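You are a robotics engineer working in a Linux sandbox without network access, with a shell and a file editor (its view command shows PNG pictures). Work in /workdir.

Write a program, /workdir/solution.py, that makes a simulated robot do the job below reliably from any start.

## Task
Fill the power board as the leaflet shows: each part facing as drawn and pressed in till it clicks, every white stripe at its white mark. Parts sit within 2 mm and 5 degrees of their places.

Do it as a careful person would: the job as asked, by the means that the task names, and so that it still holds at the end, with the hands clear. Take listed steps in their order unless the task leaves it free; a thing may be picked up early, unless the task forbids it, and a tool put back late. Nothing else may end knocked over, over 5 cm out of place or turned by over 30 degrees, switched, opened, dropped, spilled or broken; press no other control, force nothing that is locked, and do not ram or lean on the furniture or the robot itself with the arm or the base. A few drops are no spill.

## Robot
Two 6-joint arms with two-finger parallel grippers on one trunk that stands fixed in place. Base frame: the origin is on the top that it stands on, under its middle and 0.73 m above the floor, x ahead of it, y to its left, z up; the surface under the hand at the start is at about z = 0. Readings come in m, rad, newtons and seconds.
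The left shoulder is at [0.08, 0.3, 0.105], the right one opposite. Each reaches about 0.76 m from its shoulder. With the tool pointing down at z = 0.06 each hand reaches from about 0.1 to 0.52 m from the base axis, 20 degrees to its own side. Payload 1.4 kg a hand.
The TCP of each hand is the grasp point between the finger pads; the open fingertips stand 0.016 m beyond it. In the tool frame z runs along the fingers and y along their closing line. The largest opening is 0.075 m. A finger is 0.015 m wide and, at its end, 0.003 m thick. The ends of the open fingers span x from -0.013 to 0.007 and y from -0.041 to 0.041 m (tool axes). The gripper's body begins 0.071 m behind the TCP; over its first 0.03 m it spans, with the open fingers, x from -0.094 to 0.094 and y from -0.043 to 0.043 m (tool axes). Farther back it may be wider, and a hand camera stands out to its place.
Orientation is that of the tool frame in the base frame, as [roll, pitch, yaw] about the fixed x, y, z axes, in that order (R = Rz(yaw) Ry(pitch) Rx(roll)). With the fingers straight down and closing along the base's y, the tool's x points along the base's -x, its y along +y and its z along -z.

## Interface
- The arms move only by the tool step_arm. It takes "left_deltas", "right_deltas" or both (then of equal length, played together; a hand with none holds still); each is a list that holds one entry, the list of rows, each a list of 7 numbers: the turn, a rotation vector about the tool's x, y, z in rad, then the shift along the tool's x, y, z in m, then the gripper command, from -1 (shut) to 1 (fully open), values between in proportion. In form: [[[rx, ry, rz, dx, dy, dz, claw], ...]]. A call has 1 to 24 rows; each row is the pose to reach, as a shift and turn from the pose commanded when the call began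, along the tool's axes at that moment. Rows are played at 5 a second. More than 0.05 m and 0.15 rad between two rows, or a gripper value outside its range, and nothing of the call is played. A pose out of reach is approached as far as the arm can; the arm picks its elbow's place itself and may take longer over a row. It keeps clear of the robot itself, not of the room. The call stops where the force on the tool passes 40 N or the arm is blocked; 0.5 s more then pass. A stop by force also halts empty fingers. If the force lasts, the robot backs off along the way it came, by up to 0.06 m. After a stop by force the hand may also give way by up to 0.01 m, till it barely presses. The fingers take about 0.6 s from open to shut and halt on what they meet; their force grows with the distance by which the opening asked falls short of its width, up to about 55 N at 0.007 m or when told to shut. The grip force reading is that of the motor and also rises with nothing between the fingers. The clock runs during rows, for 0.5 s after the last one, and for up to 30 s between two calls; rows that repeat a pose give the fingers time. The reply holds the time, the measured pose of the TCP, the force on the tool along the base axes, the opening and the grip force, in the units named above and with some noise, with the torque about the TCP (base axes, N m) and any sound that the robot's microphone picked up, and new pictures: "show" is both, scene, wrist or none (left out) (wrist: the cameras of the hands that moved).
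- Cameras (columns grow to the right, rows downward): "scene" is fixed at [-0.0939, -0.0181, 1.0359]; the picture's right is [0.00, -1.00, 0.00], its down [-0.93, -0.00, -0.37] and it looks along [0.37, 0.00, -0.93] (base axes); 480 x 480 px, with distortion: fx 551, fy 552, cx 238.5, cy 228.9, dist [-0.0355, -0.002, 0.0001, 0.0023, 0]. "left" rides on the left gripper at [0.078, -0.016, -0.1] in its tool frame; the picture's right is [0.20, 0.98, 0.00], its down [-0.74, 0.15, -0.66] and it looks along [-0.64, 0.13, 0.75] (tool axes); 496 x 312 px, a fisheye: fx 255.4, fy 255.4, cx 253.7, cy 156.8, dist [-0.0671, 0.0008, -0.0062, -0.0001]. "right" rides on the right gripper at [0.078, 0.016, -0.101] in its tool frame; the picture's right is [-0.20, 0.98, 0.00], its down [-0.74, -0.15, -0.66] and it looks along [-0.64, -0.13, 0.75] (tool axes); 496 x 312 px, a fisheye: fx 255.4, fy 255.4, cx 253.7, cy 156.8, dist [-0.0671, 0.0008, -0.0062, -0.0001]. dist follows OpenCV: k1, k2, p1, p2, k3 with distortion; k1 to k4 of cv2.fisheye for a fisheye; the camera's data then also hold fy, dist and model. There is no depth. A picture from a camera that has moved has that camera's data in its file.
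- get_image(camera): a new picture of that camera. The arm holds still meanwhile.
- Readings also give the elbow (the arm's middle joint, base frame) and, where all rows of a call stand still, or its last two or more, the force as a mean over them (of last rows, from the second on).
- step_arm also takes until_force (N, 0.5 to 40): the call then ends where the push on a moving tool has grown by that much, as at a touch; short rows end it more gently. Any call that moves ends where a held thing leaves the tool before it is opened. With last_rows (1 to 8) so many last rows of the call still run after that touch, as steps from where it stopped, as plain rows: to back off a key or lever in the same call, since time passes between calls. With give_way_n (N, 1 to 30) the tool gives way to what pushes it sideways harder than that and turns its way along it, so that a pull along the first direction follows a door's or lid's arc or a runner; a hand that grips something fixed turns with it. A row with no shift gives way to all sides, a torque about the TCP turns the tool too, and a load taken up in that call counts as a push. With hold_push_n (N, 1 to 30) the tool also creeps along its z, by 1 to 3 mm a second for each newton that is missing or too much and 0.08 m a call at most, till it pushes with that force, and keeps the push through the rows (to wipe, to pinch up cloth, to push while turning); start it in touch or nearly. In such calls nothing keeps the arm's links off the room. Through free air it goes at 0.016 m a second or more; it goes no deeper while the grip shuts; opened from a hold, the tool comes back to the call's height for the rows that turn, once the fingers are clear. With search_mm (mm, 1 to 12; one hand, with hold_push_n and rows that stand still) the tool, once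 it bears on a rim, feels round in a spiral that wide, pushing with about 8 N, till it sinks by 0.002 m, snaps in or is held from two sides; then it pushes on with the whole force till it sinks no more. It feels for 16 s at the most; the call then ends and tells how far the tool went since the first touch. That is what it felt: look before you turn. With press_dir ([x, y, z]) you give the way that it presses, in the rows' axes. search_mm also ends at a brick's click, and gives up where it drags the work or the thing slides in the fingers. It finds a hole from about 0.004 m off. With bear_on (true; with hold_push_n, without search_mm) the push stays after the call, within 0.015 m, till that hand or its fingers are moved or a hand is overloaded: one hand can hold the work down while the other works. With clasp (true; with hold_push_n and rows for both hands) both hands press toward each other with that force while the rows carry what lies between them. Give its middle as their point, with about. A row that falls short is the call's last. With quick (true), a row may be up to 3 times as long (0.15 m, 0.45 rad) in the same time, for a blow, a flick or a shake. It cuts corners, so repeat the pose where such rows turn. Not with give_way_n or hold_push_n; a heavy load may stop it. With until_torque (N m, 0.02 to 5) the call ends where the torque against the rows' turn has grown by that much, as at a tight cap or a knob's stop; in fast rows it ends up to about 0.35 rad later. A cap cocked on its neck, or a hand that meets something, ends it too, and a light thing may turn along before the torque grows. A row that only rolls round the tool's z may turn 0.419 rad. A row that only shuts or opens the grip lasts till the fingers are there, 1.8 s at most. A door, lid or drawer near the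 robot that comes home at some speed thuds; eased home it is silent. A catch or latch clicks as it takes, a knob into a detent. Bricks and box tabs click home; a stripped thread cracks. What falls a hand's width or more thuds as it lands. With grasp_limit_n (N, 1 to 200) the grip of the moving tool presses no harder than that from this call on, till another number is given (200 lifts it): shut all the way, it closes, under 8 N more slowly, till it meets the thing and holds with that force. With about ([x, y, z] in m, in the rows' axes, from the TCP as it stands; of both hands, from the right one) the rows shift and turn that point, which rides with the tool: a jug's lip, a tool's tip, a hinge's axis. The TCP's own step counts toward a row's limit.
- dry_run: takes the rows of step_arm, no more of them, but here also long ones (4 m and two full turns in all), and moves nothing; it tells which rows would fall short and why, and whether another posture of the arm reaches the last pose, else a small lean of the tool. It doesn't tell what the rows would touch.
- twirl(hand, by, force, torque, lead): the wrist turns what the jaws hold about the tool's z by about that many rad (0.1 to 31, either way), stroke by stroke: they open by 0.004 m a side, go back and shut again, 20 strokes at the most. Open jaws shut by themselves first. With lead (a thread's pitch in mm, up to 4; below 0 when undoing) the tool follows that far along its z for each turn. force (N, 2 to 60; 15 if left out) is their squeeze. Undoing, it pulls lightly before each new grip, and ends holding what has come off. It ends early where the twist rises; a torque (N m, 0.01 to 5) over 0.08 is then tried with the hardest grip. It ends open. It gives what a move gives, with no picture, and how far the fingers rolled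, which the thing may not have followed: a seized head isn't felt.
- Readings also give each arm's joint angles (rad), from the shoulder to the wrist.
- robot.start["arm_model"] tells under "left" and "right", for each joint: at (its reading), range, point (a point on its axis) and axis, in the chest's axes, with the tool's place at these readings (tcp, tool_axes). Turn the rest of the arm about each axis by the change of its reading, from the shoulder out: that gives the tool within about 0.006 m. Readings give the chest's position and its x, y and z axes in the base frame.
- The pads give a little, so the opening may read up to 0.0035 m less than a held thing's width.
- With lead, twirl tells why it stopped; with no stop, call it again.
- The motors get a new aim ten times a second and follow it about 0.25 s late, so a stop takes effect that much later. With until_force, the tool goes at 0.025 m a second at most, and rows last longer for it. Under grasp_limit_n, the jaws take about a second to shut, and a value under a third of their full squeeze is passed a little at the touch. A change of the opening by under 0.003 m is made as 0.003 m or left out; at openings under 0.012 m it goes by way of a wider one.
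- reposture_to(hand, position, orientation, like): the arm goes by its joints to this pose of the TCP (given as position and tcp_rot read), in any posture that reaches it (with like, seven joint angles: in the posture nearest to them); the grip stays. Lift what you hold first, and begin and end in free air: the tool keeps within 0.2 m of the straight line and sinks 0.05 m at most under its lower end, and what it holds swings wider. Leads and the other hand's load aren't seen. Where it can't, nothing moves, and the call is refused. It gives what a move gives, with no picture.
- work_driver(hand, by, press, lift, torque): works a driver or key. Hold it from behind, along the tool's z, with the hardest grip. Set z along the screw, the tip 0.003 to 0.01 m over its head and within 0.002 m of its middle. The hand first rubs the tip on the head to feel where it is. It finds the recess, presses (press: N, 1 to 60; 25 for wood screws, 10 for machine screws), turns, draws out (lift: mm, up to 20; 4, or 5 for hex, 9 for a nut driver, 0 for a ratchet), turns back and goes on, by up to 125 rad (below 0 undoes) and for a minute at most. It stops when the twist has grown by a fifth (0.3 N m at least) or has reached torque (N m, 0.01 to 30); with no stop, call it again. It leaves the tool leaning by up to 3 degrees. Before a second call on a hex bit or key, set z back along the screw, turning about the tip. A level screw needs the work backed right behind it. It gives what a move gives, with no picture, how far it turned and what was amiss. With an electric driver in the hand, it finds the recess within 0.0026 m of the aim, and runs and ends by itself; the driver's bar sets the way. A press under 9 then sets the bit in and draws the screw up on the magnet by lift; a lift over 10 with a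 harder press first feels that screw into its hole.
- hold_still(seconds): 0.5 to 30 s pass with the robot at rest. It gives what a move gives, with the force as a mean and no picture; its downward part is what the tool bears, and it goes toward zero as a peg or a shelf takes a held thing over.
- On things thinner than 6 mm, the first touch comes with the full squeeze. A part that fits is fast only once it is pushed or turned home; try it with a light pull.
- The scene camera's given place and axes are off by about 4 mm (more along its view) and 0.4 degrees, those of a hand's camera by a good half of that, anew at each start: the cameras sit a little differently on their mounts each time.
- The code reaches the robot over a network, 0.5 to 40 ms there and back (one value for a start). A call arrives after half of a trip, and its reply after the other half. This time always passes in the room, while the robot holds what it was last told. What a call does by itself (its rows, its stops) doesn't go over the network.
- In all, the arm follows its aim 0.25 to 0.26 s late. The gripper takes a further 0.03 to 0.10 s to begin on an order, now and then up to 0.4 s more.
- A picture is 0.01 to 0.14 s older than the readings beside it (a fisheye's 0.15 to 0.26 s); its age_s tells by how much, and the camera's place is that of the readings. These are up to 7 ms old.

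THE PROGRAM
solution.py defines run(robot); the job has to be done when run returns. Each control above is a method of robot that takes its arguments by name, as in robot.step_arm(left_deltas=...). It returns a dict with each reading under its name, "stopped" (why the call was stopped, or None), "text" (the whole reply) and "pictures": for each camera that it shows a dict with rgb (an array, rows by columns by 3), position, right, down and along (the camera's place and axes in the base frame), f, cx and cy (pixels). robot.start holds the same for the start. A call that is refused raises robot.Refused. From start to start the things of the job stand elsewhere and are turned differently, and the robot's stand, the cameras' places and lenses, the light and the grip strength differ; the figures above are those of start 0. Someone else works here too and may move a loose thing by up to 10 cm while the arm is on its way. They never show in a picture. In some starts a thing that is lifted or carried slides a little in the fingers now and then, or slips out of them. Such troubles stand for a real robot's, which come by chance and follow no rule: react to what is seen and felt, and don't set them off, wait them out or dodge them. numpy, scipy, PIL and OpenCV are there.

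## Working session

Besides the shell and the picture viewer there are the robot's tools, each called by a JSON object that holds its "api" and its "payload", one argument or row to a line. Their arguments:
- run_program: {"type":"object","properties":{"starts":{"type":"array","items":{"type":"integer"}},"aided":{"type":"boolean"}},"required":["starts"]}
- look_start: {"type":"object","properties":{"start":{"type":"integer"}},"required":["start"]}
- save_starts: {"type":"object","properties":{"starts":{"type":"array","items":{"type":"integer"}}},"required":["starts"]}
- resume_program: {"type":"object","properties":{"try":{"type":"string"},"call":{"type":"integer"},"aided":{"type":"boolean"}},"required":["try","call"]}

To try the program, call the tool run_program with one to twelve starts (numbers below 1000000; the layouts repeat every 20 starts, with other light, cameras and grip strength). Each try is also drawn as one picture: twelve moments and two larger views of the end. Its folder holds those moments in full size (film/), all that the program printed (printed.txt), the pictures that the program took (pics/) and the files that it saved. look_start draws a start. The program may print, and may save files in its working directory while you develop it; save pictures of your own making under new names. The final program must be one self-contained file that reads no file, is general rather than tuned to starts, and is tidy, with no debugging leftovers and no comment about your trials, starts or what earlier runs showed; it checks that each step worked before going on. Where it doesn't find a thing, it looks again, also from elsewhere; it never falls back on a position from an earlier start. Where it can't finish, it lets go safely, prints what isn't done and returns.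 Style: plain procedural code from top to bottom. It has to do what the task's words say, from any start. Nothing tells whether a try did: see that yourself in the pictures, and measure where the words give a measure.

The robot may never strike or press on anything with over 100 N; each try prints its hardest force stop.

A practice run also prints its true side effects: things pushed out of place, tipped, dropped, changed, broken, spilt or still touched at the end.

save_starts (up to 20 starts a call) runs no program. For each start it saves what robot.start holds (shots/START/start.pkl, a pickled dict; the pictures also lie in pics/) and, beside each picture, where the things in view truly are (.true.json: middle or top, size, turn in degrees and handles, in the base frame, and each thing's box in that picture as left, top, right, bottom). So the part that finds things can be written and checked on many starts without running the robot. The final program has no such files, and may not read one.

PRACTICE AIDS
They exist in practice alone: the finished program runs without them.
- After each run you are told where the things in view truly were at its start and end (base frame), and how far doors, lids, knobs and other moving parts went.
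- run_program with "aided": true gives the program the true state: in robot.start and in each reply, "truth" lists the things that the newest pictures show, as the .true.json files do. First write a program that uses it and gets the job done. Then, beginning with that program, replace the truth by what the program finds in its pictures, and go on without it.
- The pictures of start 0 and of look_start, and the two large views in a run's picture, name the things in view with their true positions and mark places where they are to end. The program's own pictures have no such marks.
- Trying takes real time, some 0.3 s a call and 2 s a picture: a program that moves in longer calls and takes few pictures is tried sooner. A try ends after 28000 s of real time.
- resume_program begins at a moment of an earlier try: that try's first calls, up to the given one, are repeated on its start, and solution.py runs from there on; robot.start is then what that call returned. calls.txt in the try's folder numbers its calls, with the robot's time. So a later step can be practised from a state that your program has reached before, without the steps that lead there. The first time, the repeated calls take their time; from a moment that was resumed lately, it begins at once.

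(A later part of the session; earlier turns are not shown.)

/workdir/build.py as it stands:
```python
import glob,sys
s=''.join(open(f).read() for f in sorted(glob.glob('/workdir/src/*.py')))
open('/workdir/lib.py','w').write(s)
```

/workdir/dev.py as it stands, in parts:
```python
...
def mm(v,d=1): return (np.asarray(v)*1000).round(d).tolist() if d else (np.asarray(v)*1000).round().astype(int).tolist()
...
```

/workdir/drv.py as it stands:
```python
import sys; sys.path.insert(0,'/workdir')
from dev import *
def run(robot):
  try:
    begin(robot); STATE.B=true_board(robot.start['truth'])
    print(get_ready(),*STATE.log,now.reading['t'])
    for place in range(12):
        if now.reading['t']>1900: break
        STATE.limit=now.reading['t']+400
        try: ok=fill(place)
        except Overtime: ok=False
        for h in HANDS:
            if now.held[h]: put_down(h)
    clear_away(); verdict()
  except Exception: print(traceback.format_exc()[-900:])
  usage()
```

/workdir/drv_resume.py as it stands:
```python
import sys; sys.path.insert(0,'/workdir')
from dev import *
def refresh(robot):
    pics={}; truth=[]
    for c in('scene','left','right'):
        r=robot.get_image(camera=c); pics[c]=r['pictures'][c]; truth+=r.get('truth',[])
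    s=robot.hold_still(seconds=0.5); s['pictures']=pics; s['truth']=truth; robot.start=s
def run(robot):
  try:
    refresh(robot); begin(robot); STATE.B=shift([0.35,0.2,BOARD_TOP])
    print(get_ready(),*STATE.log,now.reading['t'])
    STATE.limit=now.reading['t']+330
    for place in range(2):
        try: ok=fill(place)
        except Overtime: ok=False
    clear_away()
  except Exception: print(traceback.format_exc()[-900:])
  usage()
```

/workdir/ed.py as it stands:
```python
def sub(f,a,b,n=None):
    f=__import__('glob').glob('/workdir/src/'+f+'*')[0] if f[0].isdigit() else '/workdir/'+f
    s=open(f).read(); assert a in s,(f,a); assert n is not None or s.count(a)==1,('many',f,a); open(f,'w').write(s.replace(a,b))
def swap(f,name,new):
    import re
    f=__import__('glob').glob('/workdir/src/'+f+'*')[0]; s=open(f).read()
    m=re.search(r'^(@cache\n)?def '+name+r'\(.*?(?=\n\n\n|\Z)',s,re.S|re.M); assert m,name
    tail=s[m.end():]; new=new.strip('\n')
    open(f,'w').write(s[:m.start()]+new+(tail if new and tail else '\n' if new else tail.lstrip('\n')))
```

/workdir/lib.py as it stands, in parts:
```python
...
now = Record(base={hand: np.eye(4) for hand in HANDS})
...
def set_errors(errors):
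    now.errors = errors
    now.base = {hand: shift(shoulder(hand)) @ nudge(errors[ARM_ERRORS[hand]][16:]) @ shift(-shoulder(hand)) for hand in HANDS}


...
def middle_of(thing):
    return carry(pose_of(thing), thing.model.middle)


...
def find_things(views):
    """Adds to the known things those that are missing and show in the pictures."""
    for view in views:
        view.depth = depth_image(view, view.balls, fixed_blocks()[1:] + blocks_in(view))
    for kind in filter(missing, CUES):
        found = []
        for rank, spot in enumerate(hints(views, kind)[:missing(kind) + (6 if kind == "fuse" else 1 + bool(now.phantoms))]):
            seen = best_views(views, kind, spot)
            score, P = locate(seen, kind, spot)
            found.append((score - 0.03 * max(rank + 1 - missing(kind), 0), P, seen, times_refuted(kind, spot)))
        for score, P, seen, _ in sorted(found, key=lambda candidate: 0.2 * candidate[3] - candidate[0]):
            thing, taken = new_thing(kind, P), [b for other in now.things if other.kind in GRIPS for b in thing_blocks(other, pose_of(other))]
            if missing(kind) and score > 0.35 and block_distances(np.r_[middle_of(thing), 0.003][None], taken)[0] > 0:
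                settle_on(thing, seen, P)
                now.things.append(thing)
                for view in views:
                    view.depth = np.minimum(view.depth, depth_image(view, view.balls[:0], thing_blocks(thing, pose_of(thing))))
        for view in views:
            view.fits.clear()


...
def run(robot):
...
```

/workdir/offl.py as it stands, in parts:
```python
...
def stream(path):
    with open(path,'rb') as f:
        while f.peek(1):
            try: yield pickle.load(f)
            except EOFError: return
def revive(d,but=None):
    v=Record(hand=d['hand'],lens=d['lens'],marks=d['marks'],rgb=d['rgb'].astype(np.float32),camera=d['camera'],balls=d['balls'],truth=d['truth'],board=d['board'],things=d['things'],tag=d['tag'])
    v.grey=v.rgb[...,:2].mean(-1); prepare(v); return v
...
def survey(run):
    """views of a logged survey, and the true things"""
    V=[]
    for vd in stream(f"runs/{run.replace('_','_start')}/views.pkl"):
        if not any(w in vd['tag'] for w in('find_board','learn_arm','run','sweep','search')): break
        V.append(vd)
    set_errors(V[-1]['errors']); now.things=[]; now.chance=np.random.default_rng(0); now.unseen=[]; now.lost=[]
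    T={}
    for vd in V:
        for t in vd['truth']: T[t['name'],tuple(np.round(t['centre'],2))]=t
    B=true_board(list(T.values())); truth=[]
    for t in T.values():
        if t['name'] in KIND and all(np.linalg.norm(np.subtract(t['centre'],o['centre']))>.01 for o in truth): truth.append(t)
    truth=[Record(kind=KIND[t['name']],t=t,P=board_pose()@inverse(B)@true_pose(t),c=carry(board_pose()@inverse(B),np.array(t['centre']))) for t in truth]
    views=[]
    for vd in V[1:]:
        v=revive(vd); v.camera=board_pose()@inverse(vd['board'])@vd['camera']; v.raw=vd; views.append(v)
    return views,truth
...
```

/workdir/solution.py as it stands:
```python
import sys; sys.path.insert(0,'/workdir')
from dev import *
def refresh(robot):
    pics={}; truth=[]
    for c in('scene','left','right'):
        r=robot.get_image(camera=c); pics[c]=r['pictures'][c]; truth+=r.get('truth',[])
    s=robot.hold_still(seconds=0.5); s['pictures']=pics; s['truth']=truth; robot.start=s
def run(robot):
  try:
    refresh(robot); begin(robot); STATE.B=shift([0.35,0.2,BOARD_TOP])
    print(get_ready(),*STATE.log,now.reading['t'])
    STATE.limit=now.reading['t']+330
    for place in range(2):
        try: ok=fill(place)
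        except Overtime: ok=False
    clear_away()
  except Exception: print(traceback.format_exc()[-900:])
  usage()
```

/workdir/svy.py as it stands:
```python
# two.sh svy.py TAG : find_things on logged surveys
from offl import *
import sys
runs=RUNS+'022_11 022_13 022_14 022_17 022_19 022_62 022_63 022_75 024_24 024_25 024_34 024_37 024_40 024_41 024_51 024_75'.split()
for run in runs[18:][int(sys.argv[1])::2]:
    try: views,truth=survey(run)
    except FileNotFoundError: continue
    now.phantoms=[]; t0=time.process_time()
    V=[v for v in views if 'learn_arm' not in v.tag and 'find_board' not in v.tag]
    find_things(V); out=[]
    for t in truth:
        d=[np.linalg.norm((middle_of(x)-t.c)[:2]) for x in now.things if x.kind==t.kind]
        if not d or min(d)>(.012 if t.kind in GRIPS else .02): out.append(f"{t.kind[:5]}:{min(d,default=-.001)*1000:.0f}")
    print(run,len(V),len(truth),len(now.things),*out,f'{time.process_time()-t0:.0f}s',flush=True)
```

```bash
cd /workdir; cat two.sh; cat > /tmp/t.py <<'EOF'
from offl import *
import sys
def first_survey(run):
    V=[]
    for vd in stream(f"runs/{run.replace('_','_start')}/views.pkl"):
        V.append(vd)
    return V
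V=first_survey('031_118'); print([(i,v['hand'],v['tag']) for i,v in enumerate(V[:28])])
idx=[i for i,v in enumerate(V) if v['hand']=='scene']; print(idx)
set_errors(V[idx[2]-1]['errors']); now.things=[]; now.chance=np.random.default_rng(0); now.unseen=[]; now.lost=[]; now.phantoms=[]
views=[revive(v) for v in V[idx[1]:idx[2]]]
import lib
old=lib.hints
def h(v,k):
    r=old(v,k); print(k,mm(r[:5,:2],0)); return r
lib.hints=h
find_things(views); print([(t.kind[:4],mm(middle_of(t),0)) for t in now.things])
EOF
PYTHONPATH=.:$PYTHONPATH python /tmp/t.py
```

```text
#!/bin/bash
for i in 0 1; do OMP_NUM_THREADS=1 OPENBLAS_NUM_THREADS=1 PYTHONPATH=.:$PYTHONPATH python $1 $i $2 $3 > /tmp/o$i 2>&1 & done; wait; cat /tmp/o0 /tmp/o1
[(0, 'scene', 'find_board/get_ready'), (1, 'left', 'learn_arm/get_ready'), (2, 'left', 'learn_arm/get_ready'), (3, 'left', 'learn_arm/get_ready'), (4, 'left', 'learn_arm/get_ready'), (5, 'left', 'learn_arm/get_ready'), (6, 'right', 'learn_arm/get_ready'), (7, 'right', 'learn_arm/get_ready'), (8, 'right', 'learn_arm/get_ready'), (9, 'right', 'learn_arm/get_ready'), (10, 'right', 'learn_arm/get_ready'), (11, 'scene', 'search/get_ready'), (12, 'right', 'sweep/search'), (13, 'right', 'sweep/search'), (14, 'left', 'sweep/search'), (15, 'right', 'sweep/search'), (16, 'left', 'sweep/search'), (17, 'left', 'sweep/search'), (18, 'right', 'sweep/search'), (19, 'left', 'sweep/search'), (20, 'left', 'sweep/search'), (21, 'right', 'sweep/search'), (22, 'left', 'sweep/search'), (23, 'left', 'sweep/search'), (24, 'scene', 'search/get_ready'), (25, 'right', 'sweep/search'), (26, 'left', 'sweep/search'), (27, 'right', 'sweep/search')]
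[0, 11, 24]
pink pad [[360, 376]]
grey pad [[352, 28]]
relay [[224, 160], [156, 468]]
terminal block [[496, 4], [476, -104], [512, -128], [180, 324]]
control card [[512, -104]]
choke [[180, 324], [488, 8], [488, -8], [344, 140], [508, -128]]
capacitor [[512, 184], [296, 564], [164, 380], [412, 16]]
transformer [[72, -244], [512, 160], [184, 380], [156, 76], [536, 196]]
rectifier [[152, 168], [168, 360], [292, 540], [516, 152], [72, -4]]
fuse [[84, -8], [476, 272], [348, 124], [348, 148], [528, 16]]
[('pink', [352, 405, 6]), ('grey', [350, -6, 6]), ('rela', [227, 159, 8]), ('rela', [158, 465, 9]), ('term', [495, 6, 9]), ('cont', [508, -109, 3]), ('chok', [175, 323, 8]), ('capa', [515, 183, 16]), ('capa', [295, 564, 17]), ('capa', [162, 377, 18]), ('rect', [156, 173, 11]), ('fuse', [83, -11, 6]), ('fuse', [473, 272, 6])]
```

```bash
cd /workdir; df -h /workdir | tail -1; ls runs/*/views.pkl | sed 's/runs.//;s/.views.pkl//;s/_start/_/' | tr '\n' ' '; cat > svy.py <<'EOF'
# two.sh svy.py EXTRA : find_things on logged surveys
from offl import *
import sys,glob,lib,inspect
runs=sorted(f.split('/')[1].replace('_start','_') for f in glob.glob('runs/*/views.pkl') if f[5:8] in('024','026','028','029','031'))
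if len(sys.argv)>2: exec(inspect.getsource(lib.find_things).replace('1 + bool(now.phantoms)',sys.argv[2]),lib.__dict__)
for run in runs[int(sys.argv[1])::2]:
    try: views,truth=survey(run)
    except FileNotFoundError: continue
    now.phantoms=[]; t0=time.process_time()
    V=[v for v in views if 'learn_arm' not in v.tag and 'find_board' not in v.tag][:13]
    lib.find_things(V); out=[]
    for t in truth:
        d=[np.linalg.norm((middle_of(x)-t.c)[:2]) for x in now.things if x.kind==t.kind]
        if not d or min(d)>(.012 if t.kind in GRIPS else .02): out.append(f"{t.kind[:5]}:{min(d,default=-.001)*1000:.0f}")
    print(run,len(V),len(truth),len(now.things),*out,f'{time.process_time()-t0:.0f}s',end=' | ',flush=True)
print()
EOF
./two.sh svy.py; ./two.sh svy.py 3
```

```text
/dev/vda        252G   13G   69G  16% /
017_0 017_10 017_4 017_5 017_6 017_7 018_21 018_22 018_23 018_28 018_29 018_31 018_32 018_33 018_35 018_36 018_38 018_39 019_0 019_21 019_26 019_27 019_4 019_48 019_5 019_50 020_1 020_12 020_15 020_16 020_18 020_2 020_3 020_9 022_11 022_13 022_14 022_17 022_19 022_62 022_63 022_75 024_24 024_25 024_34 024_37 024_40 024_41 024_51 024_75 025_14 025_34 025_54 025_74 026_85 026_86 026_87 026_88 026_89 026_90 026_92 026_94 028_118 029_118 031_118 024_24 13 14 14 25s | 024_34 13 14 14 24s | 024_40 13 14 14 18s | 024_51 13 14 14 17s | 026_85 13 15 13 choke:13 fuse:350 25s | 026_87 13 14 14 18s | 026_89 13 14 14 23s | 026_92 13 14 14 27s | 028_118 13 14 14 28s | 031_118 13 14 13 trans:-1 24s | 
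024_25 13 15 14 choke:17 24s | 024_37 13 14 14 24s | 024_41 13 14 14 19s | 024_75 13 14 14 22s | 026_86 13 14 14 21s | 026_88 13 14 14 24s | 026_90 13 14 14 23s | 026_94 13 14 14 23s | 029_118 13 14 14 25s | 
024_24 13 14 14 30s | 024_34 13 14 14 31s | 024_40 13 14 14 25s | 024_51 13 14 14 29s | 026_85 13 15 13 choke:13 fuse:350 28s | 026_87 13 14 14 24s | 026_89 13 14 14 30s | 026_92 13 14 14 26s | 028_118 13 14 14 24s | 031_118 13 14 14 25s | 
024_25 13 15 14 choke:16 29s | 024_37 13 14 14 31s | 024_41 13 14 14 28s | 024_75 13 14 14 28s | 026_86 13 14 14 28s | 026_88 13 14 14 25s | 026_90 13 14 14 28s | 026_94 13 14 14 29s | 029_118 13 14 14 28s | 
```

```bash
cd /workdir; cat > /tmp/e.py <<'EOF'
from ed import *
sub('47','1 + bool(now.phantoms)','3')
EOF
PYTHONPATH=. python /tmp/e.py && python build.py; cp drv.py solution.py
```

```text
(no output)
```

{"api": "run_program", "payload": {
  "starts": [120,124,135,137,138,134,125,129],
  "aided": true
}}

```text
start 120: the program ran to its end; ended at 1375 s after 853 calls; force stops 2, the hardest at 40 N; side effects: none; picture: runs/032_start120/film.png
truly, at the start (base frame, m): striped capacitor middle [0.519, 0.27, 0.018], turned 100.0 degrees; striped capacitor middle [0.243, 0.341, 0.018], turned -178.0 degrees; striped capacitor middle [0.388, 0.305, 0.018], turned 48.0 degrees; board relay middle [0.465, 0.085, 0.008], turned -165.0 degrees; board relay middle [0.235, 0.142, 0.008], turned -107.0 degrees; ring choke middle [0.47, -0.06, 0.008], turned -154.0 degrees; finned rectifier middle [0.359, -0.29, 0.016], turned 151.0 degrees; board transformer middle [0.496, -0.326, 0.022], turned 3.0 degrees; terminal block middle [0.163, -0.032, 0.008], turned 64.0 degrees; cartridge fuse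 middle [0.206, -0.041, 0.005], turned 95.0 degrees; cartridge fuse middle [0.135, -0.192, 0.005], turned 118.0 degrees; control card middle [0.166, -0.116, 0.006], turned -45.0 degrees; gas nozzle middle [0.36, 0.4, 0.039], turned -90.0 degrees; pink parts pad middle [0.363, 0.187, 0.006], turned -94.0 degrees; grey parts pad middle [0.35, -0.205, 0.011], turned -90.0 degrees; fan housing middle [0.36, -0.405, 0.021], turned -90.0 degrees
truly, at the end (base frame, m): striped capacitor middle [0.399, 0.038, 0.043], turned -90.0 degrees; striped capacitor middle [0.399, -0.007, 0.043], turned -90.0 degrees; striped capacitor middle [0.399, 0.083, 0.043], turned -90.0 degrees; board relay middle [0.297, 0.044, 0.029], turned -90.0 degrees; board relay middle [0.297, 0.087, 0.029], turned -90.0 degrees; ring choke middle [0.348, 0.008, 0.034], turned 90.0 degrees; finned rectifier middle [0.4, -0.072, 0.038], turned -90.0 degrees; board transformer middle [0.346, 0.075, 0.037], turned -91.0 degrees; terminal block middle [0.295, -0.078, 0.028], turned -90.0 degrees; cartridge fuse middle [0.289, -0.012, 0.029], turned 90.0 degrees; cartridge fuse middle [0.316, -0.012, 0.029], turned 90.0 degrees; control card middle [0.337, -0.066, 0.044], turned -90.0 degrees; gas nozzle middle [0.36, 0.4, 0.039], turned -90.0 degrees; copper contact tip middle [0.26, 0.455, 0.021], turned -90.0 degrees; fan housing middle [0.36, -0.405, 0.021], turned -90.0 degrees; push rivet middle [0.24, -0.417, 0.014], turned -90.0 degrees
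True S12+14 117.3
0 fus E1.0 E0.9 Pl top 30N blk Il1 102s 
1 fus Pl top 12N Il2 60s 
2 rel E1.2 E1.1 Pr! E1.1 Pl Hl 17N Ir1 136s 
3 rel Gl? E1.1 Pl Hl 17N Ir1 122s 
4 ter E1.0 Pr Hr 12N blk Il1 89s 
5 cho E1.0 Pr Hr 17N Il1 88s 
6 tra E0.8 Pr Hr 17N Il1 93s 
7 con E1.3 Pr Hr 7N Il1 74s 
8 rec E1.1(2/14) Pr? Pr Hr Hl 17N Ir1 126s 
9 cap E1.5 E1.5 E1.3 Pl? Pl Hl 17N Ir1 124s 
10 cap Pl Hl 17N Ir1 90s 
11 cap Pl Hl Hr? Hr blk 17N Il2 149s 
VERDICT ALL OK
t1375 cpu222 mem566

start 124: the program ran to its end; ended at 1767 s after 1088 calls; force stops 0; side effects: none; picture: runs/032_start124/film.png
truly, at the start (base frame, m): striped capacitor middle [0.389, 0.51, 0.018], turned 89.0 degrees; striped capacitor middle [0.45, 0.336, 0.017], turned -37.0 degrees; striped capacitor middle [0.166, 0.146, 0.018], turned -113.0 degrees; board relay middle [0.349, 0.288, 0.017], turned 81.0 degrees; board relay middle [0.227, 0.506, 0.008], turned -9.0 degrees; ring choke middle [0.182, 0.295, 0.014], turned 29.0 degrees; finned rectifier middle [0.249, -0.142, 0.016], turned -126.0 degrees; board transformer middle [0.071, -0.124, 0.022], turned 62.0 degrees; terminal block middle [0.151, -0.039, 0.008], turned 176.0 degrees; cartridge fuse middle [0.156, 0.056, 0.005], turned 13.0 degrees; cartridge fuse middle [0.409, -0.176, 0.005], turned -22.0 degrees; control card middle [0.432, 0.058, 0.006], turned 121.0 degrees; fan housing middle [0.31, -0.255, 0.021], turned -90.0 degrees; pink parts pad middle [0.298, 0.361, 0.006], turned -88.0 degrees; fan rotor middle [0.345, -0.415, 0.012], turned -90.0 degrees; cooling fan leaflet middle [0.574, -0.42, 0.133], turned -90.0 degrees
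truly, at the end (base frame, m): striped capacitor middle [0.349, 0.188, 0.043], turned -90.0 degrees; striped capacitor middle [0.349, 0.143, 0.043], turned -90.0 degrees; striped capacitor middle [0.349, 0.233, 0.043], turned -90.0 degrees; board relay middle [0.247, 0.237, 0.029], turned -90.0 degrees; board relay middle [0.247, 0.194, 0.029], turned -90.0 degrees; ring choke middle [0.298, 0.158, 0.034], turned 91.0 degrees; finned rectifier middle [0.35, 0.078, 0.038], turned -90.0 degrees; board transformer middle [0.296, 0.225, 0.037], turned -90.0 degrees; terminal block middle [0.245, 0.072, 0.028], turned -89.0 degrees; cartridge fuse middle [0.266, 0.138, 0.029], turned 90.0 degrees; cartridge fuse middle [0.242, -0.328, 0.005], turned -161.0 degrees; control card middle [0.287, 0.084, 0.044], turned -90.0 degrees; fan rotor middle [0.342, -0.416, 0.012], turned -90.0 degrees; pink parts pad middle [0.299, 0.361, 0.006], turned -88.0 degrees; shaft cap middle [0.22, -0.44, 0.006], turned -90.0 degrees; gas nozzle middle [0.31, 0.55, 0.039], turned -90.0 degrees
True S12+14 111.0
0 fus E1.0 E0.9 Pl top 12N Il1 96s 
1 fus Pr top blk Ir!2 E1.0 Gl? E1.2 Gl? E1.1 Gl? E1.0 Gl? lose-fus S4+1(fus80/2) lose-fus E0.0(80/2) S12+0-fus S12+0-fus S12+0-fus 439s FAILED
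2 rel E0.9 E1.3(1/13) Pl 22N Il2 80s 
3 rel Pl Hl! Hl! Hl! Dl? E1.0 Pr Hr 17N Il1 194s 
4 ter E1.0(2/8) Pl Hl 17N Ir1 91s 
5 cho E1.0(1/29) Gl? E1.1 Pl Hl blk 26N Ir2 133s 
6 tra E1.0 Pr Hr 17N Il1 85s 
7 con E1.4 Pl Hl 7N Ir1 78s 
8 rec E1.1 Pr Hr 17N Il1 91s 
9 cap E1.3 E1.3 E1.1 Pr Hr? Hr 17N Il1 133s 
10 cap Pl? Pl Hl! Hl blk 17N Ir6 147s 
11 cap Pl Hl 17N Ir1 83s 
VERDICT 1fus:d27z0a0t7
t1767 cpu276 mem575

start 135: the program ran to its end; ended at 1521 s after 955 calls; force stops 0; side effects: none; picture: runs/032_start135/film.png
truly, at the start (base frame, m): striped capacitor middle [0.475, 0.127, 0.018], turned 82.0 degrees; striped capacitor middle [0.256, 0.231, 0.023], turned -140.0 degrees; striped capacitor middle [0.154, 0.318, 0.018], turned -83.0 degrees; board relay middle [0.15, 0.23, 0.008], turned 10.0 degrees; board relay middle [0.478, 0.224, 0.008], turned -148.0 degrees; ring choke middle [0.332, 0.423, 0.008], turned 45.0 degrees; finned rectifier middle [0.4, -0.199, 0.013], turned 15.0 degrees; board transformer middle [0.222, 0.082, 0.016], turned -99.0 degrees; terminal block middle [0.226, 0.009, 0.008], turned 163.0 degrees; cartridge fuse middle [0.116, -0.065, 0.005], turned -166.0 degrees; cartridge fuse middle [0.377, -0.15, 0.017], turned -149.0 degrees; control card middle [0.477, 0.007, 0.006], turned -118.0 degrees; fan housing middle [0.36, -0.305, 0.021], turned -90.0 degrees; pink parts pad middle [0.35, 0.305, 0.006], turned -90.0 degrees; push rivet middle [0.24, -0.272, 0.014], turned -90.0 degrees; push rivet middle [0.24, -0.317, 0.014], turned -90.0 degrees
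truly, at the end (base frame, m): striped capacitor middle [0.399, 0.138, 0.043], turned -90.0 degrees; striped capacitor middle [0.399, 0.183, 0.043], turned -90.0 degrees; striped capacitor middle [0.399, 0.093, 0.043], turned -90.0 degrees; board relay middle [0.297, 0.144, 0.029], turned -90.0 degrees; board relay middle [0.297, 0.187, 0.029], turned -90.0 degrees; ring choke middle [0.348, 0.108, 0.034], turned 90.0 degrees; finned rectifier middle [0.4, 0.028, 0.038], turned -90.0 degrees; board transformer middle [0.346, 0.175, 0.037], turned -90.0 degrees; terminal block middle [0.295, 0.022, 0.028], turned -89.0 degrees; cartridge fuse middle [0.316, 0.089, 0.029], turned -90.0 degrees; cartridge fuse middle [0.289, 0.088, 0.029], turned -90.0 degrees; control card middle [0.337, 0.034, 0.044], turned -90.0 degrees; push rivet middle [0.24, -0.407, 0.014], turned -90.0 degrees; push rivet middle [0.24, -0.362, 0.014], turned -90.0 degrees; shaft cap middle [0.27, -0.49, 0.006], turned -90.0 degrees; rivet rack middle [0.24, -0.34, 0.008], turned -90.0 degrees
True S12+14 107.0
0 fus E1.0 E0.8 Pl top 12N Il1 103s 
1 fus Pl? E1.0 Pl top 26N Il1 81s 
2 rel E1.0 E1.0 Pl Hl 17N Ir4 124s 
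3 rel Pl! E1.1 Pl Hl Hr 17N Il1 130s 
4 ter E1.0 Pl Hl 17N Ir1 87s 
5 cho E1.0 Pl Hl blk blk 17N Ir4 126s 
6 tra E1.1 Pr Hr 17N Il2 109s 
7 con E1.2 Pr Hr 12N Il1 96s 
8 rec E1.0 Pr Hr 17N Il1 89s 
9 cap E1.2 E1.4 E1.2 Pr Hr 17N Il1 115s 
10 cap Pl? Pl Hl 17N Ir3 106s 
11 cap Pl! E1.2 Pr! E1.3 Pl Hl? Hl? Hl? Hl Hr blk 17N Il2 241s 
VERDICT ALL OK
t1521 cpu253 mem568

start 137: the program ran to its end; ended at 1302 s after 798 calls; force stops 0; side effects: none; picture: runs/032_start137/film.png
truly, at the start (base frame, m): striped capacitor middle [0.386, 0.227, 0.018], turned -163.0 degrees; striped capacitor middle [0.472, -0.037, 0.018], turned 1.0 degrees; striped capacitor middle [0.29, 0.261, 0.018], turned -179.0 degrees; board relay middle [0.133, 0.09, 0.008], turned 165.0 degrees; board relay middle [0.457, 0.025, 0.008], turned 153.0 degrees; ring choke middle [0.099, -0.031, 0.008], turned 84.0 degrees; finned rectifier middle [0.174, -0.391, 0.013], turned -62.0 degrees; board transformer middle [0.546, -0.388, 0.022], turned -72.0 degrees; terminal block middle [0.348, -0.406, 0.008], turned 160.0 degrees; cartridge fuse middle [0.204, -0.21, 0.005], turned -48.0 degrees; cartridge fuse middle [0.167, -0.052, 0.005], turned -49.0 degrees; control card middle [0.319, -0.264, 0.018], turned -34.0 degrees; gas nozzle middle [0.36, 0.3, 0.039], turned -90.0 degrees; grey parts pad middle [0.35, -0.305, 0.011], turned -90.0 degrees; copper contact tip middle [0.26, 0.355, 0.021], turned -90.0 degrees; contact tip rack middle [0.26, 0.355, 0.006], turned -90.0 degrees
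truly, at the end (base frame, m): striped capacitor middle [0.399, -0.062, 0.043], turned -90.0 degrees; striped capacitor middle [0.399, -0.017, 0.043], turned -90.0 degrees; striped capacitor middle [0.399, -0.107, 0.043], turned -90.0 degrees; board relay middle [0.297, -0.013, 0.029], turned -90.0 degrees; board relay middle [0.297, -0.056, 0.029], turned -90.0 degrees; ring choke middle [0.348, -0.092, 0.034], turned 90.0 degrees; finned rectifier middle [0.4, -0.172, 0.038], turned -90.0 degrees; board transformer middle [0.346, -0.025, 0.037], turned -90.0 degrees; terminal block middle [0.295, -0.178, 0.028], turned -91.0 degrees; cartridge fuse middle [0.289, -0.112, 0.029], turned -90.0 degrees; cartridge fuse middle [0.316, -0.112, 0.029], turned -90.0 degrees; control card middle [0.337, -0.166, 0.044], turned -90.0 degrees; copper contact tip middle [0.26, 0.355, 0.021], turned -90.0 degrees; push rivet middle [0.24, -0.472, 0.014], turned -90.0 degrees; contact tip rack middle [0.26, 0.355, 0.006], turned -90.0 degrees; fan housing middle [0.36, -0.505, 0.021], turned -90.0 degrees
True S12+14 105.9
0 fus E1.1 E1.0 Pr top 12N Ir1 100s 
1 fus Pr top 30N Ir1 56s 
2 rel E1.1 E1.0 Pl Hl 17N Ir1 87s 
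3 rel Pl Hl 17N Ir1 69s 
4 ter E0.9 Pr Hr 7N Il1 81s 
5 cho E1.1 Pl Hl 12N Ir1 85s 
A step was broken off: the transformer has slipped out of the fingers
6 tra E1.0 Pr lose-tra HrSLIP S4+1(tra490/93) lose-tra E0.0(490/93) S12+1 E0.9(1/83) Pr Hr 17N Il1 226s 
7 con E1.2 Pr Hr 7N Il2 86s 
8 rec E0.9 Pr Hr Hl 17N Ir1 115s 
9 cap E1.4 E1.4 E1.4 Pr Hr 17N Il1 117s 
10 cap Pl Hl 17N Ir1 76s 
11 cap Pl Hl? Hl 17N Ir1 91s 
VERDICT ALL OK
t1302 cpu195 mem576

start 138: the program ran to its end; ended at 1670 s after 1045 calls; force stops 0; side effects: none; picture: runs/032_start138/film.png
truly, at the start (base frame, m): striped capacitor middle [0.292, 0.563, 0.018], turned 41.0 degrees; striped capacitor middle [0.161, 0.376, 0.018], turned 3.0 degrees; striped capacitor middle [0.512, 0.182, 0.017], turned -175.0 degrees; board relay middle [0.157, 0.465, 0.008], turned -136.0 degrees; board relay middle [0.226, 0.158, 0.008], turned -74.0 degrees; ring choke middle [0.174, 0.322, 0.008], turned 78.0 degrees; finned rectifier middle [0.15, 0.171, 0.013], turned 20.0 degrees; board transformer middle [0.149, 0.082, 0.022], turned 41.0 degrees; terminal block middle [0.494, 0.007, 0.008], turned 60.0 degrees; cartridge fuse middle [0.472, 0.273, 0.005], turned 48.0 degrees; cartridge fuse middle [0.177, -0.047, 0.005], turned 76.0 degrees; control card middle [0.506, -0.107, 0.006], turned 160.0 degrees; fan rotor middle [0.395, -0.365, 0.012], turned -90.0 degrees; fan housing middle [0.36, -0.205, 0.021], turned -90.0 degrees; pink parts pad middle [0.35, 0.405, 0.006], turned -90.0 degrees; push rivet middle [0.24, -0.307, 0.014], turned -90.0 degrees
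truly, at the end (base frame, m): striped capacitor middle [0.399, 0.283, 0.043], turned -90.0 degrees; striped capacitor middle [0.399, 0.238, 0.043], turned -90.0 degrees; striped capacitor middle [0.399, 0.193, 0.043], turned -90.0 degrees; board relay middle [0.297, 0.244, 0.029], turned -90.0 degrees; board relay middle [0.297, 0.287, 0.029], turned -90.0 degrees; ring choke middle [0.348, 0.208, 0.034], turned 89.0 degrees; finned rectifier middle [0.4, 0.128, 0.038], turned -90.0 degrees; board transformer middle [0.346, 0.275, 0.037], turned -90.0 degrees; terminal block middle [0.295, 0.122, 0.028], turned -90.0 degrees; cartridge fuse middle [0.289, 0.189, 0.029], turned 90.0 degrees; cartridge fuse middle [0.316, 0.188, 0.029], turned 90.0 degrees; control card middle [0.337, 0.134, 0.044], turned -90.0 degrees; shaft cap middle [0.27, -0.39, 0.006], turned -90.0 degrees; pink parts pad middle [0.35, 0.405, 0.006], turned -90.0 degrees; finger guard middle [0.35, -0.515, 0.014], turned -90.0 degrees; fan rotor middle [0.395, -0.365, 0.012], turned -90.0 degrees
True S12+14 109.4
0 fus E0.8 E0.8 Pl top 12N Il1 97s 
1 fus Pl top 12N Il3 58s 
2 rel E1.2(3/179) E1.1 Pr Hr 17N Il1 94s 
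3 rel Pl? lose-rel E0.0(96/179) S12+1 E1.1 Pl Hl Hr 22N Il1 192s 
4 ter E1.1 Pr Hr 17N Il1 92s 
5 cho E1.0 Pl Hl Hr! Hr 17N Il6 170s 
6 tra E1.1 Pr Hr 22N Il1 111s 
7 con E1.1 Pr Hr 12N Il1 88s 
8 rec E1.1 Pr Hr 17N Il1 97s 
9 cap E1.5 E1.4(6/2) E1.4 Pl Hl Hr 17N Il1 177s 
10 cap Pl Hl? Dl? E1.4 Pr? Pr Hr? Hr? Hr? Hr? Hr 17N Il2 214s 
11 cap Gl? E1.3 Pl Hl Hr 17N Il2 164s 
VERDICT ALL OK
t1670 cpu252 mem567

start 134: the program ran to its end; ended at 1297 s after 810 calls; force stops 0; side effects: none; picture: runs/032_start134/film.png
truly, at the start (base frame, m): striped capacitor middle [0.444, 0.237, 0.018], turned -40.0 degrees; striped capacitor middle [0.157, -0.07, 0.018], turned 85.0 degrees; striped capacitor middle [0.452, 0.031, 0.022], turned -58.0 degrees; board relay middle [0.327, 0.215, 0.008], turned 173.0 degrees; board relay middle [0.487, -0.065, 0.008], turned -119.0 degrees; ring choke middle [0.419, 0.128, 0.026], turned 44.0 degrees; finned rectifier middle [0.513, -0.367, 0.013], turned -78.0 degrees; board transformer middle [0.501, -0.141, 0.022], turned 89.0 degrees; terminal block middle [0.123, -0.173, 0.008], turned 117.0 degrees; cartridge fuse middle [0.219, -0.114, 0.005], turned -32.0 degrees; cartridge fuse middle [0.353, -0.415, 0.005], turned -154.0 degrees; control card middle [0.176, -0.28, 0.006], turned -159.0 degrees; gas nozzle middle [0.36, 0.3, 0.039], turned -90.0 degrees; grey parts pad middle [0.35, -0.305, 0.011], turned -90.0 degrees; copper contact tip middle [0.26, 0.355, 0.021], turned -90.0 degrees; contact tip rack middle [0.26, 0.355, 0.006], turned -90.0 degrees
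truly, at the end (base frame, m): striped capacitor middle [0.399, -0.017, 0.043], turned -90.0 degrees; striped capacitor middle [0.399, -0.062, 0.043], turned -90.0 degrees; striped capacitor middle [0.399, -0.107, 0.043], turned -90.0 degrees; board relay middle [0.297, -0.013, 0.029], turned -90.0 degrees; board relay middle [0.297, -0.056, 0.029], turned -90.0 degrees; ring choke middle [0.348, -0.092, 0.034], turned -91.0 degrees; finned rectifier middle [0.4, -0.172, 0.038], turned -90.0 degrees; board transformer middle [0.346, -0.025, 0.037], turned -91.0 degrees; terminal block middle [0.295, -0.178, 0.028], turned -91.0 degrees; cartridge fuse middle [0.316, -0.112, 0.029], turned -90.0 degrees; cartridge fuse middle [0.289, -0.112, 0.029], turned -90.0 degrees; control card middle [0.337, -0.166, 0.044], turned -90.0 degrees; copper contact tip middle [0.26, 0.355, 0.021], turned -90.0 degrees; push rivet middle [0.24, -0.472, 0.014], turned -90.0 degrees; contact tip rack middle [0.26, 0.355, 0.006], turned -90.0 degrees; gas diffuser middle [0.26, 0.5, 0.011], turned -90.0 degrees
True S12+14 110.9
0 fus E1.1 E0.8 Pr top 12N Ir1 98s 
1 fus Pr top 12N Ir1 49s 
2 rel E1.0 E1.0 Pl Hl 17N Ir1 100s 
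3 rel Pr Hr 17N Il1 78s 
4 ter E1.0 Pr Hr 12N Il1 79s 
5 cho E1.1 blk pull Pl blk 17N Il2 107s 
6 tra E0.9 Pr Hr blk blk blk 0N Il5 132s 
7 con E1.3 Pr Hr 7N Il1 80s 
8 rec E1.1 Pr Hr Hl 22N Ir2 128s 
9 cap E1.2 E1.4 E1.1 Pl Hl 17N Ir3 138s 
10 cap Pl Hl? Hl 22N Ir2 106s 
11 cap Pl Hl 17N Ir1 84s 
VERDICT ALL OK
t1297 cpu199 mem564

start 125: the program ran to its end; ended at 1166 s after 735 calls; force stops 1, the hardest at 40 N; side effects: none; picture: runs/032_start125/film.png
truly, at the start (base frame, m): striped capacitor middle [0.2, 0.14, 0.018], turned -99.0 degrees; striped capacitor middle [0.503, 0.092, 0.018], turned 127.0 degrees; striped capacitor middle [0.348, 0.305, 0.018], turned 139.0 degrees; board relay middle [0.509, 0.267, 0.008], turned -119.0 degrees; board relay middle [0.471, 0.019, 0.008], turned -179.0 degrees; ring choke middle [0.258, 0.147, 0.028], turned -120.0 degrees; finned rectifier middle [0.16, -0.22, 0.013], turned -138.0 degrees; board transformer middle [0.462, -0.305, 0.022], turned -134.0 degrees; terminal block middle [0.209, 0.0, 0.008], turned -141.0 degrees; cartridge fuse middle [0.255, 0.023, 0.005], turned 88.0 degrees; cartridge fuse middle [0.382, -0.302, 0.005], turned -40.0 degrees; control card middle [0.183, -0.091, 0.006], turned 166.0 degrees; gas nozzle middle [0.36, 0.4, 0.039], turned -90.0 degrees; pink parts pad middle [0.346, 0.207, 0.006], turned -93.0 degrees; grey parts pad middle [0.35, -0.205, 0.011], turned -90.0 degrees; fan housing middle [0.36, -0.405, 0.021], turned -90.0 degrees
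truly, at the end (base frame, m): striped capacitor middle [0.399, 0.083, 0.043], turned -90.0 degrees; striped capacitor middle [0.399, -0.007, 0.043], turned -90.0 degrees; striped capacitor middle [0.399, 0.038, 0.043], turned -90.0 degrees; board relay middle [0.297, 0.087, 0.029], turned -90.0 degrees; board relay middle [0.297, 0.045, 0.029], turned -90.0 degrees; ring choke middle [0.348, 0.008, 0.034], turned 92.0 degrees; finned rectifier middle [0.4, -0.072, 0.038], turned -90.0 degrees; board transformer middle [0.346, 0.075, 0.037], turned -91.0 degrees; terminal block middle [0.295, -0.078, 0.028], turned -89.0 degrees; cartridge fuse middle [0.289, -0.012, 0.029], turned 90.0 degrees; cartridge fuse middle [0.316, -0.012, 0.029], turned -90.0 degrees; control card middle [0.337, -0.066, 0.044], turned -90.0 degrees; gas nozzle middle [0.36, 0.4, 0.039], turned -90.0 degrees; push rivet middle [0.24, -0.417, 0.014], turned -90.0 degrees; fan housing middle [0.36, -0.405, 0.021], turned -90.0 degrees; push rivet middle [0.24, -0.462, 0.014], turned -90.0 degrees
True S12+14 109.5
0 fus E0.9 E0.8 Pr top 12N Ir1 106s 
1 fus Pl top 26N blk Il1 53s 
2 rel E1.1 E1.1 Pl Hl 17N Ir1 92s 
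3 rel Pr Hr 17N Il2 96s 
4 ter E1.0 Pl Hl 17N Ir1 76s 
5 cho E1.0(2/115) Pl Hl 17N Ir1 79s 
6 tra E1.1 Pr Hr 17N Il1 91s 
7 con E1.4 Pr Hr 7N Il1 76s 
8 rec E1.1 Pl Hl 17N Ir1 88s 
9 cap E1.4 E1.2 E1.4 Pl Hl 12N Ir1 120s 
10 cap Pl? Pl Hl 17N Ir1 88s 
11 cap Pl Hl 17N Ir1 88s 
VERDICT 3rel:d1z0a0t3
t1166 cpu178 mem567

start 129: the program ran to its end; ended at 1794 s after 1039 calls; force stops 0; side effects: none; picture: runs/032_start129/film.png
truly, at the start (base frame, m): striped capacitor middle [0.532, 0.284, 0.018], turned 168.0 degrees; striped capacitor middle [0.247, 0.049, 0.018], turned -72.0 degrees; striped capacitor middle [0.504, 0.003, 0.018], turned 141.0 degrees; board relay middle [0.337, 0.322, 0.008], turned -23.0 degrees; board relay middle [0.209, 0.289, 0.008], turned -97.0 degrees; ring choke middle [0.253, -0.053, 0.008], turned -4.0 degrees; finned rectifier middle [0.468, -0.099, 0.013], turned -36.0 degrees; board transformer middle [0.486, -0.174, 0.016], turned -99.0 degrees; terminal block middle [0.093, -0.095, 0.008], turned 96.0 degrees; cartridge fuse middle [0.49, -0.252, 0.005], turned -106.0 degrees; cartridge fuse middle [0.167, 0.166, 0.005], turned 77.0 degrees; control card middle [0.175, -0.171, 0.006], turned -140.0 degrees; gas nozzle middle [0.36, 0.4, 0.039], turned -90.0 degrees; pink parts pad middle [0.35, 0.205, 0.006], turned -90.0 degrees; grey parts pad middle [0.35, -0.205, 0.011], turned -90.0 degrees; fan housing middle [0.36, -0.405, 0.021], turned -90.0 degrees
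truly, at the end (base frame, m): striped capacitor middle [0.399, 0.083, 0.043], turned -90.0 degrees; striped capacitor middle [0.399, -0.007, 0.043], turned -90.0 degrees; striped capacitor middle [0.399, 0.038, 0.043], turned -90.0 degrees; board relay middle [0.297, 0.044, 0.029], turned -90.0 degrees; board relay middle [0.297, 0.087, 0.029], turned -90.0 degrees; ring choke middle [0.348, 0.008, 0.034], turned 90.0 degrees; finned rectifier middle [0.4, -0.072, 0.038], turned -90.0 degrees; board transformer middle [0.346, 0.075, 0.037], turned -91.0 degrees; terminal block middle [0.295, -0.078, 0.028], turned -91.0 degrees; cartridge fuse middle [0.289, -0.012, 0.029], turned -90.0 degrees; cartridge fuse middle [0.316, -0.012, 0.029], turned 90.0 degrees; control card middle [0.337, -0.066, 0.044], turned -90.0 degrees; gas nozzle middle [0.36, 0.4, 0.039], turned -90.0 degrees; copper contact tip middle [0.26, 0.455, 0.021], turned -90.0 degrees; push rivet middle [0.24, -0.417, 0.014], turned -90.0 degrees; fan housing middle [0.36, -0.405, 0.021], turned -90.0 degrees
True S12+14(pin9000/516) 104.5
0 fus E0.9 E0.8 Pl top 12N Il1 97s 
1 fus Pr top Ir!1 E1.0 Gr? E0.8(1/16) Gl? lose-fus E0.0(28/15) S12+1 E1.1 E1.0(6/2) E1.1 Gr? E0.6(8/57) Pr? E1.1 Gr? lose-fus S4+1(fus49/1) lose-fus E0.0(49/1) S12+1 E1.0 472s FAILED
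2 rel E1.0(2/177) E1.0(5/179) Pl? Pl Hl 17N Ir1 109s 
3 rel E1.0 Gr? Pl? Pl Hl 17N Ir1 114s 
4 ter lose-fus E0.0(30/4) S12+1 E1.2 Pr Hr 17N Il2 171s 
5 cho E1.1 Gr? E1.0 Pr Hr 12N Il1 116s 
6 tra E1.2 Pr Hr 17N Il2 98s 
7 con E0.9 Pl! E1.0 Pl Hl 7N Ir1 125s 
8 rec E1.2 Pr Hr 17N Il2 96s 
9 cap E1.2 E1.3 E1.3(2/7) Pl Hl 22Nt Ir1 126s 
10 cap Pr Hr 17N Il1 85s 
11 cap Pl Hl 22N Ir1 74s 
VERDICT ALL OK
t1794 cpu332 mem576
```

```bash
cd /workdir; awk '/^FILL 1 /{f=1} /^FILL 2 /{f=0} f' runs/032_start124/trace.txt | cut -c1-200 | sed -n 1,110p
```

```text
FILL 1 fuse
 way left 0 None
 way right 81 4.4 direct w38 hold2.6
PICK right fuse 206.8
    209.2 follow/travel   l p[301.9,420.2,170.7] e[-8,-10,-24,-5,-18,-19] f[0.5,0.2,-1.7] w0.0
    210.9 grip/pick   r p[232.0,-0.0,85.5] e[13,0,21,-14,0,17] f[-0.1,-0.5,2.3] w52.0
    213.5 follow/travel   r p[408.0,-183.6,78.9] e[-2,18,-18,11,-11,-9] f[-4.7,-1.3,-0.6] w52.0
  view#37 right m3 pick/take_up
  fit#9 fuse s0.69 t[-0.2,0.1,0.1] d[0.5,1.0,0.5]  true[-1,-1,-1]y-22t0
    215.9 follow/glide   r p[407.1,-183.1,43.9] e[-2,14,17,-13,-7,-14] f[0.0,0.5,1.5] w52.0
  settle [0.2,0.1,-0.1][1.3,-0.3,-0.5] -> [0.2,0.1,-0.1][1.3,-0.3,-0.5]
  view#38 right m1 pick/take_up
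  fit#10 fuse s0.65 t[0.4,0.0,0.4] d[0.3,0.5,-0.4]  true[-1,-1,0]y-22t0
    218.2 follow/glide   r p[409.2,-180.9,21.8] e[5,12,17,-11,-10,-13] f[0.2,-0.8,1.8] w52.0
  settle [0.1,-0.1,-0.2][-0.1,0.5,-1.3] -> [0.1,-0.1,-0.2][-0.1,0.5,-1.3]
    220.0 follow/glide   r p[408.3,-179.6,18.3] e[2,13,15,-12,-11,-12] f[0.4,0.1,4.1] w52.0
    221.3 grip/close_on   r p[409.6,-179.4,18.3] e[3,13,15,-7,-11,-10] f[-0.8,-1.2,2.8] w37.0
    222.9 follow/glide   r p[409.8,-178.8,32.9] e[2,-23,-21,17,-10,-8] f[1.2,0.0,-2.6] w37.0
    224.4 follow/glide   r p[411.0,-178.8,68.8] e[-3,-26,-13,13,-9,-5] f[0.7,-0.1,-2.4] w37.0
  view#39 right m7 hold_look/pick
  fit#11 fuse s0.69 t[0.2,-0.0,-0.1] d[0.9,1.4,-1.5]  true[-2,-3,2]y-21t0
=> Pr
 way right 1 0.6 direct w37 hold5.0
INSERT right fuse 224.4
    227.7 follow/travel   r p[243.8,137.3,111.1] e[3,27,-27,14,11,-12] f[-2.5,-5.9,-2.5] w37.0
  view#40 right m39 hold_look/insert
  fit#12 fuse s0.90 t[-0.4,0.2,-0.5] d[1.8,0.0,3.1]  true[0,0,0]y90t13
    230.6 follow/glide   r p[240.9,137.0,51.8] e[1,19,3,-11,-7,-9] f[-0.7,-1.4,0.9] w37.0
    234.1 follow/travel   l p[342.6,230.4,100.2] e[4,14,-16,10,-16,-8] f[-4.0,-0.1,-2.0] w0.0
 watch True [86,215,105] angle 62.8 cpu0.8
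  view#41 right m41 hold_look/insert
  view#42 left m57 hold_look/insert
  fit#13 fuse s0.81 t[-0.2,0.0,-0.5] d[1.0,0.1,1.5]  true[0,0,0]y90t10
 aim [-0.0,0.0,0.0,0.3]
    238.1 peck/seek_and_press   r p[240.4,140.7,49.1] e[-7,33,-4,0,-7,-9] f[-3.0,-7.5,1.2] w37.0
  view#43 right m41 hold_look/seek_and_press
  view#44 left m54 hold_look/seek_and_press
  fit#14 fuse s0.80 t[-0.1,0.2,-0.2] d[0.1,-0.0,0.2]  true[0,0,-1]y90t10
 landed [-1.1,2.1,8.6,3.1] tilt [2,3]
    239.8 follow/glide   r p[240.3,140.8,49.4] e[-7,22,-17,10,-7,-8] f[-2.9,-6.1,-0.7] w37.0
 aim [0.0,-0.0,0.0,0.3]
    243.2 peck/seek_and_press   r p[242.0,138.4,46.9] e[-4,26,3,-5,-4,-5] f[-1.7,-1.9,2.5] w37.0
  view#45 right m40 hold_look/seek_and_press
  view#46 left m54 hold_look/seek_and_press
  fit#15 fuse s0.74 t[0.3,0.1,0.0] d[0.0,0.1,-0.0]  true[0,0,-1]y90t10
 landed [-0.1,-0.3,6.0,5.9] tilt [3,9]
 TOP
    245.2 grip/let_go   r p[241.8,138.1,41.2] e[-4,12,5,-6,-3,-5] f[-2.5,-6.7,-1.9] w45.1
    246.8 follow/glide   r p[242.3,136.8,54.5] e[-2,9,-25,13,-3,-5] f[-1.8,-4.9,-2.8] w45.1
    248.1 grip/press_on_top   r p[241.8,137.6,57.0] e[-4,8,-14,4,-4,-4] f[-1.5,-6.1,-1.8] w36.8
  view#47 right m43 press_on_top/seek_and_press
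  fit#16 fuse s1.06 t[-0.1,-0.0,0.4] d[-1.2,-0.6,2.3]  true[1,0,1]y91t11
    250.2 follow/glide   r p[242.5,138.5,63.7] e[6,18,-7,3,-4,10] f[-2.2,-7.4,-2.2] w36.8
    251.3 follow/settle   r p[240.4,137.0,59.2] e[5,9,16,-4,-9,-9] f[-1.2,-1.7,0.7] w36.8
    252.5 follow/settle   r p[240.1,138.0,62.3] e[5,9,-16,6,-5,9] f[-0.6,-5.3,-1.7] w36.8
  settle [-0.0,-0.0,-0.2][-1.4,0.2,1.3] -> [0.4,0.8,-0.3][1.1,-0.2,-0.1]
    254.4 follow/glide   r p[241.3,138.4,57.0] e[5,-31,17,-15,14,-8] f[2.8,7.8,2.0] w36.8
    255.8 push/press   r p[239.4,136.8,53.5] e[1,58,26,6,-22,0] f[-1.2,2.2,11.5] w36.8
    257.1 push/press   r p[239.7,136.2,52.4] e[1,92,46,14,-46,-1] f[0.1,3.7,17.9] w36.8
    258.5 push/press   r p[238.7,135.7,51.6] e[1,117,70,11,-64,-2] f[0.0,-1.5,19.5] w36.8
    259.8 push/press   r p[237.6,134.6,49.2] e[1,146,78,19,-85,-2] f[0.5,0.6,25.2] w36.8
    261.2 push/press   r p[237.2,133.8,43.3] e[1,159,93,25,-104,-7] f[2.1,1.5,28.6] w36.8
    262.6 push/press stopped in row 4 (right hand): the arm was blocked; the commanded pose is now the measured one ['stops so far: 1','stopped in row 4 (right hand): the arm was blocked; the commande
    264.0 push/press  ['stops so far: 1'] r p[241.5,137.2,49.7] e[0,-2,-3,0,-3,-1] f[-0.3,0.9,2.6] w36.8
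    265.5 follow/glide  ['stops so far: 1'] r p[241.0,136.9,51.0] e[0,6,-40,31,-3,1] f[-2.2,-6.5,-2.4] w36.8
    267.3 follow/glide  ['stops so far: 1'] r p[243.1,136.2,90.0] e[2,-52,16,-14,13,10] f[2.6,6.4,1.2] w36.8
=> Ir!2
EXAMINE fuse 267.3 [240,139,35]
    272.4 follow/travel  ['stops so far: 1'] r p[301.2,-420.1,170.6] e[-6,-16,15,-15,-12,13] f[3.4,-0.9,1.0] w36.8
    275.5 follow/travel  ['stops so far: 1'] l p[234.6,120.0,103.1] e[3,-17,6,-3,17,12] f[3.0,-3.3,0.7] w0.0
  view#48 left m36 examine/take_stock
    280.3 follow/travel  ['stops so far: 1'] l p[214.8,184.7,82.2] e[-5,-8,16,-17,-20,18] f[1.3,0.2,1.0] w0.0
  view#49 left m56 examine/take_stock
=> E1.0 [265,140,33] [0.]
  fit#17 examine
 way left 0 None
 way right 0 None
SHOVE left fuse 280.3
    290.2 grip/shove  ['stops so far: 1'] l p[214.4,184.8,81.6] e[-3,-7,13,-16,-18,17] f[1.2,0.3,1.4] w0.0
    292.6 follow/travel  ['stops so far: 1'] l p[258.8,134.6,103.1] e[2,15,-23,19,12,-12] f[-2.6,2.4,-1.6] w0.0
  view#50 left m50 shove/take_up
  fit#18 fuse s0.93 t[0.0,-0.2,-2.3] d[0.1,-2.0,-0.5]  true[1,1,-3]y90t8
    294.9 follow/glide  ['stops so far: 1'] l p[259.3,133.0,78.0] e[3,14,10,-9,-11,13] f[0.0,0.5,1.7] w0.0
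  settle [0.0,-0.1,-0.1][-0.7,-0.1,-0.4] -> [0.0,-0.1,-0.1][-0.7,-0.1,-0.4]
  view#51 left m43 shove/take_up
  fit#19 fuse s0.99 t[-0.1,0.0,-1.9] d[0.2,0.1,-0.7]  true[1,1,-3]y90t8
    297.3 follow/glide  ['stops so far: 1'] l p[259.3,133.9,56.1] e[-5,17,6,-10,11,8] f[0.9,-0.6,2.5] w0.0
    298.4 follow/settle  ['stops so far: 1'] l p[259.5,134.0,55.2] e[-5,12,7,-16,11,8] f[-1.0,0.7,0.8] w0.0
    299.6 follow/settle  ['stops so far: 1'] l p[259.7,134.3,54.7] e[-4,-24,7,-14,10,8] f[2.5,-1.4,0.0] w0.0
    300.7 follow/settle  ['stops so far: 1'] l p[260.5,133.6,56.5] e[-4,-16,6,-11,10,8] f[1.9,-0.6,0.8] w0.0
  settle [0.2,-0.0,0.2][-0.8,-1.3,-0.4] -> [-0.1,0.2,0.3][0.1,-0.4,-0.1]
    305.7 follow/shove  ['stops so far: 1'] l p[255.0,122.4,48.6] e[36,24,-28,-123,-139,43] f[-0.5,13.6,2.4] w0.0
    307.2 follow/glide  ['stops so far: 1'] l p[235.8,98.5,67.6] e[4,-16,-9,7,-11,15] f[-0.3,0.2,-1.8] w0.0
    309.0 follow/glide  ['stops so far: 1'] l p[254.4,122.2,98.6] e[-4,-15,-17,13,17,-8] f[-0.3,0.0,-1.4] w0.0
    310.3 grip/shove  ['stops so far: 1'] l p[254.3,122.9,99.1] e[-5,-15,-15,9,14,-8] f[-0.2,-0.8,-2.1] w29.9
=> Gl?
EXAMINE fuse 310.3 [263,134,32]
    312.5 follow/travel  ['stops so far: 1'] l p[286.5,153.1,76.0] e[-5,18,10,-12,-15,-11] f[0.1,-0.9,0.9] w29.9
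  view#52 left m35 examine/take_stock
    317.9 follow/travel  ['stops so far: 1'] l p[230.5,130.2,95.1] e[1,-13,8,-8,14,-17] f[1.2,-2.6,1.2] w29.9
  view#53 left m45 examine/take_stock
=> E1.2 [267,139,33] [0.]
  fit#20 examine
 way left 0 None
 way right 0 None
SHOVE left fuse 317.9
    326.3 grip/shove  ['stops so far: 1'] l p[230.6,130.3,94.8] e[2,-12,7,-8,13,-6] f[0.4,-2.4,0.6] w0.0
    330.8 follow/travel  ['stops so far: 1'] l p[258.6,137.4,105.6] e[-9,13,-14,6,-11,8] f[-2.9,1.6,-2.1] w0.0
  view#54 left m54 shove/take_up
  fit#21 fuse s1.05 t[-0.5,-0.3,-0.1] d[-1.3,-0.1,-0.7]  true[1,0,-3]y90t8
```

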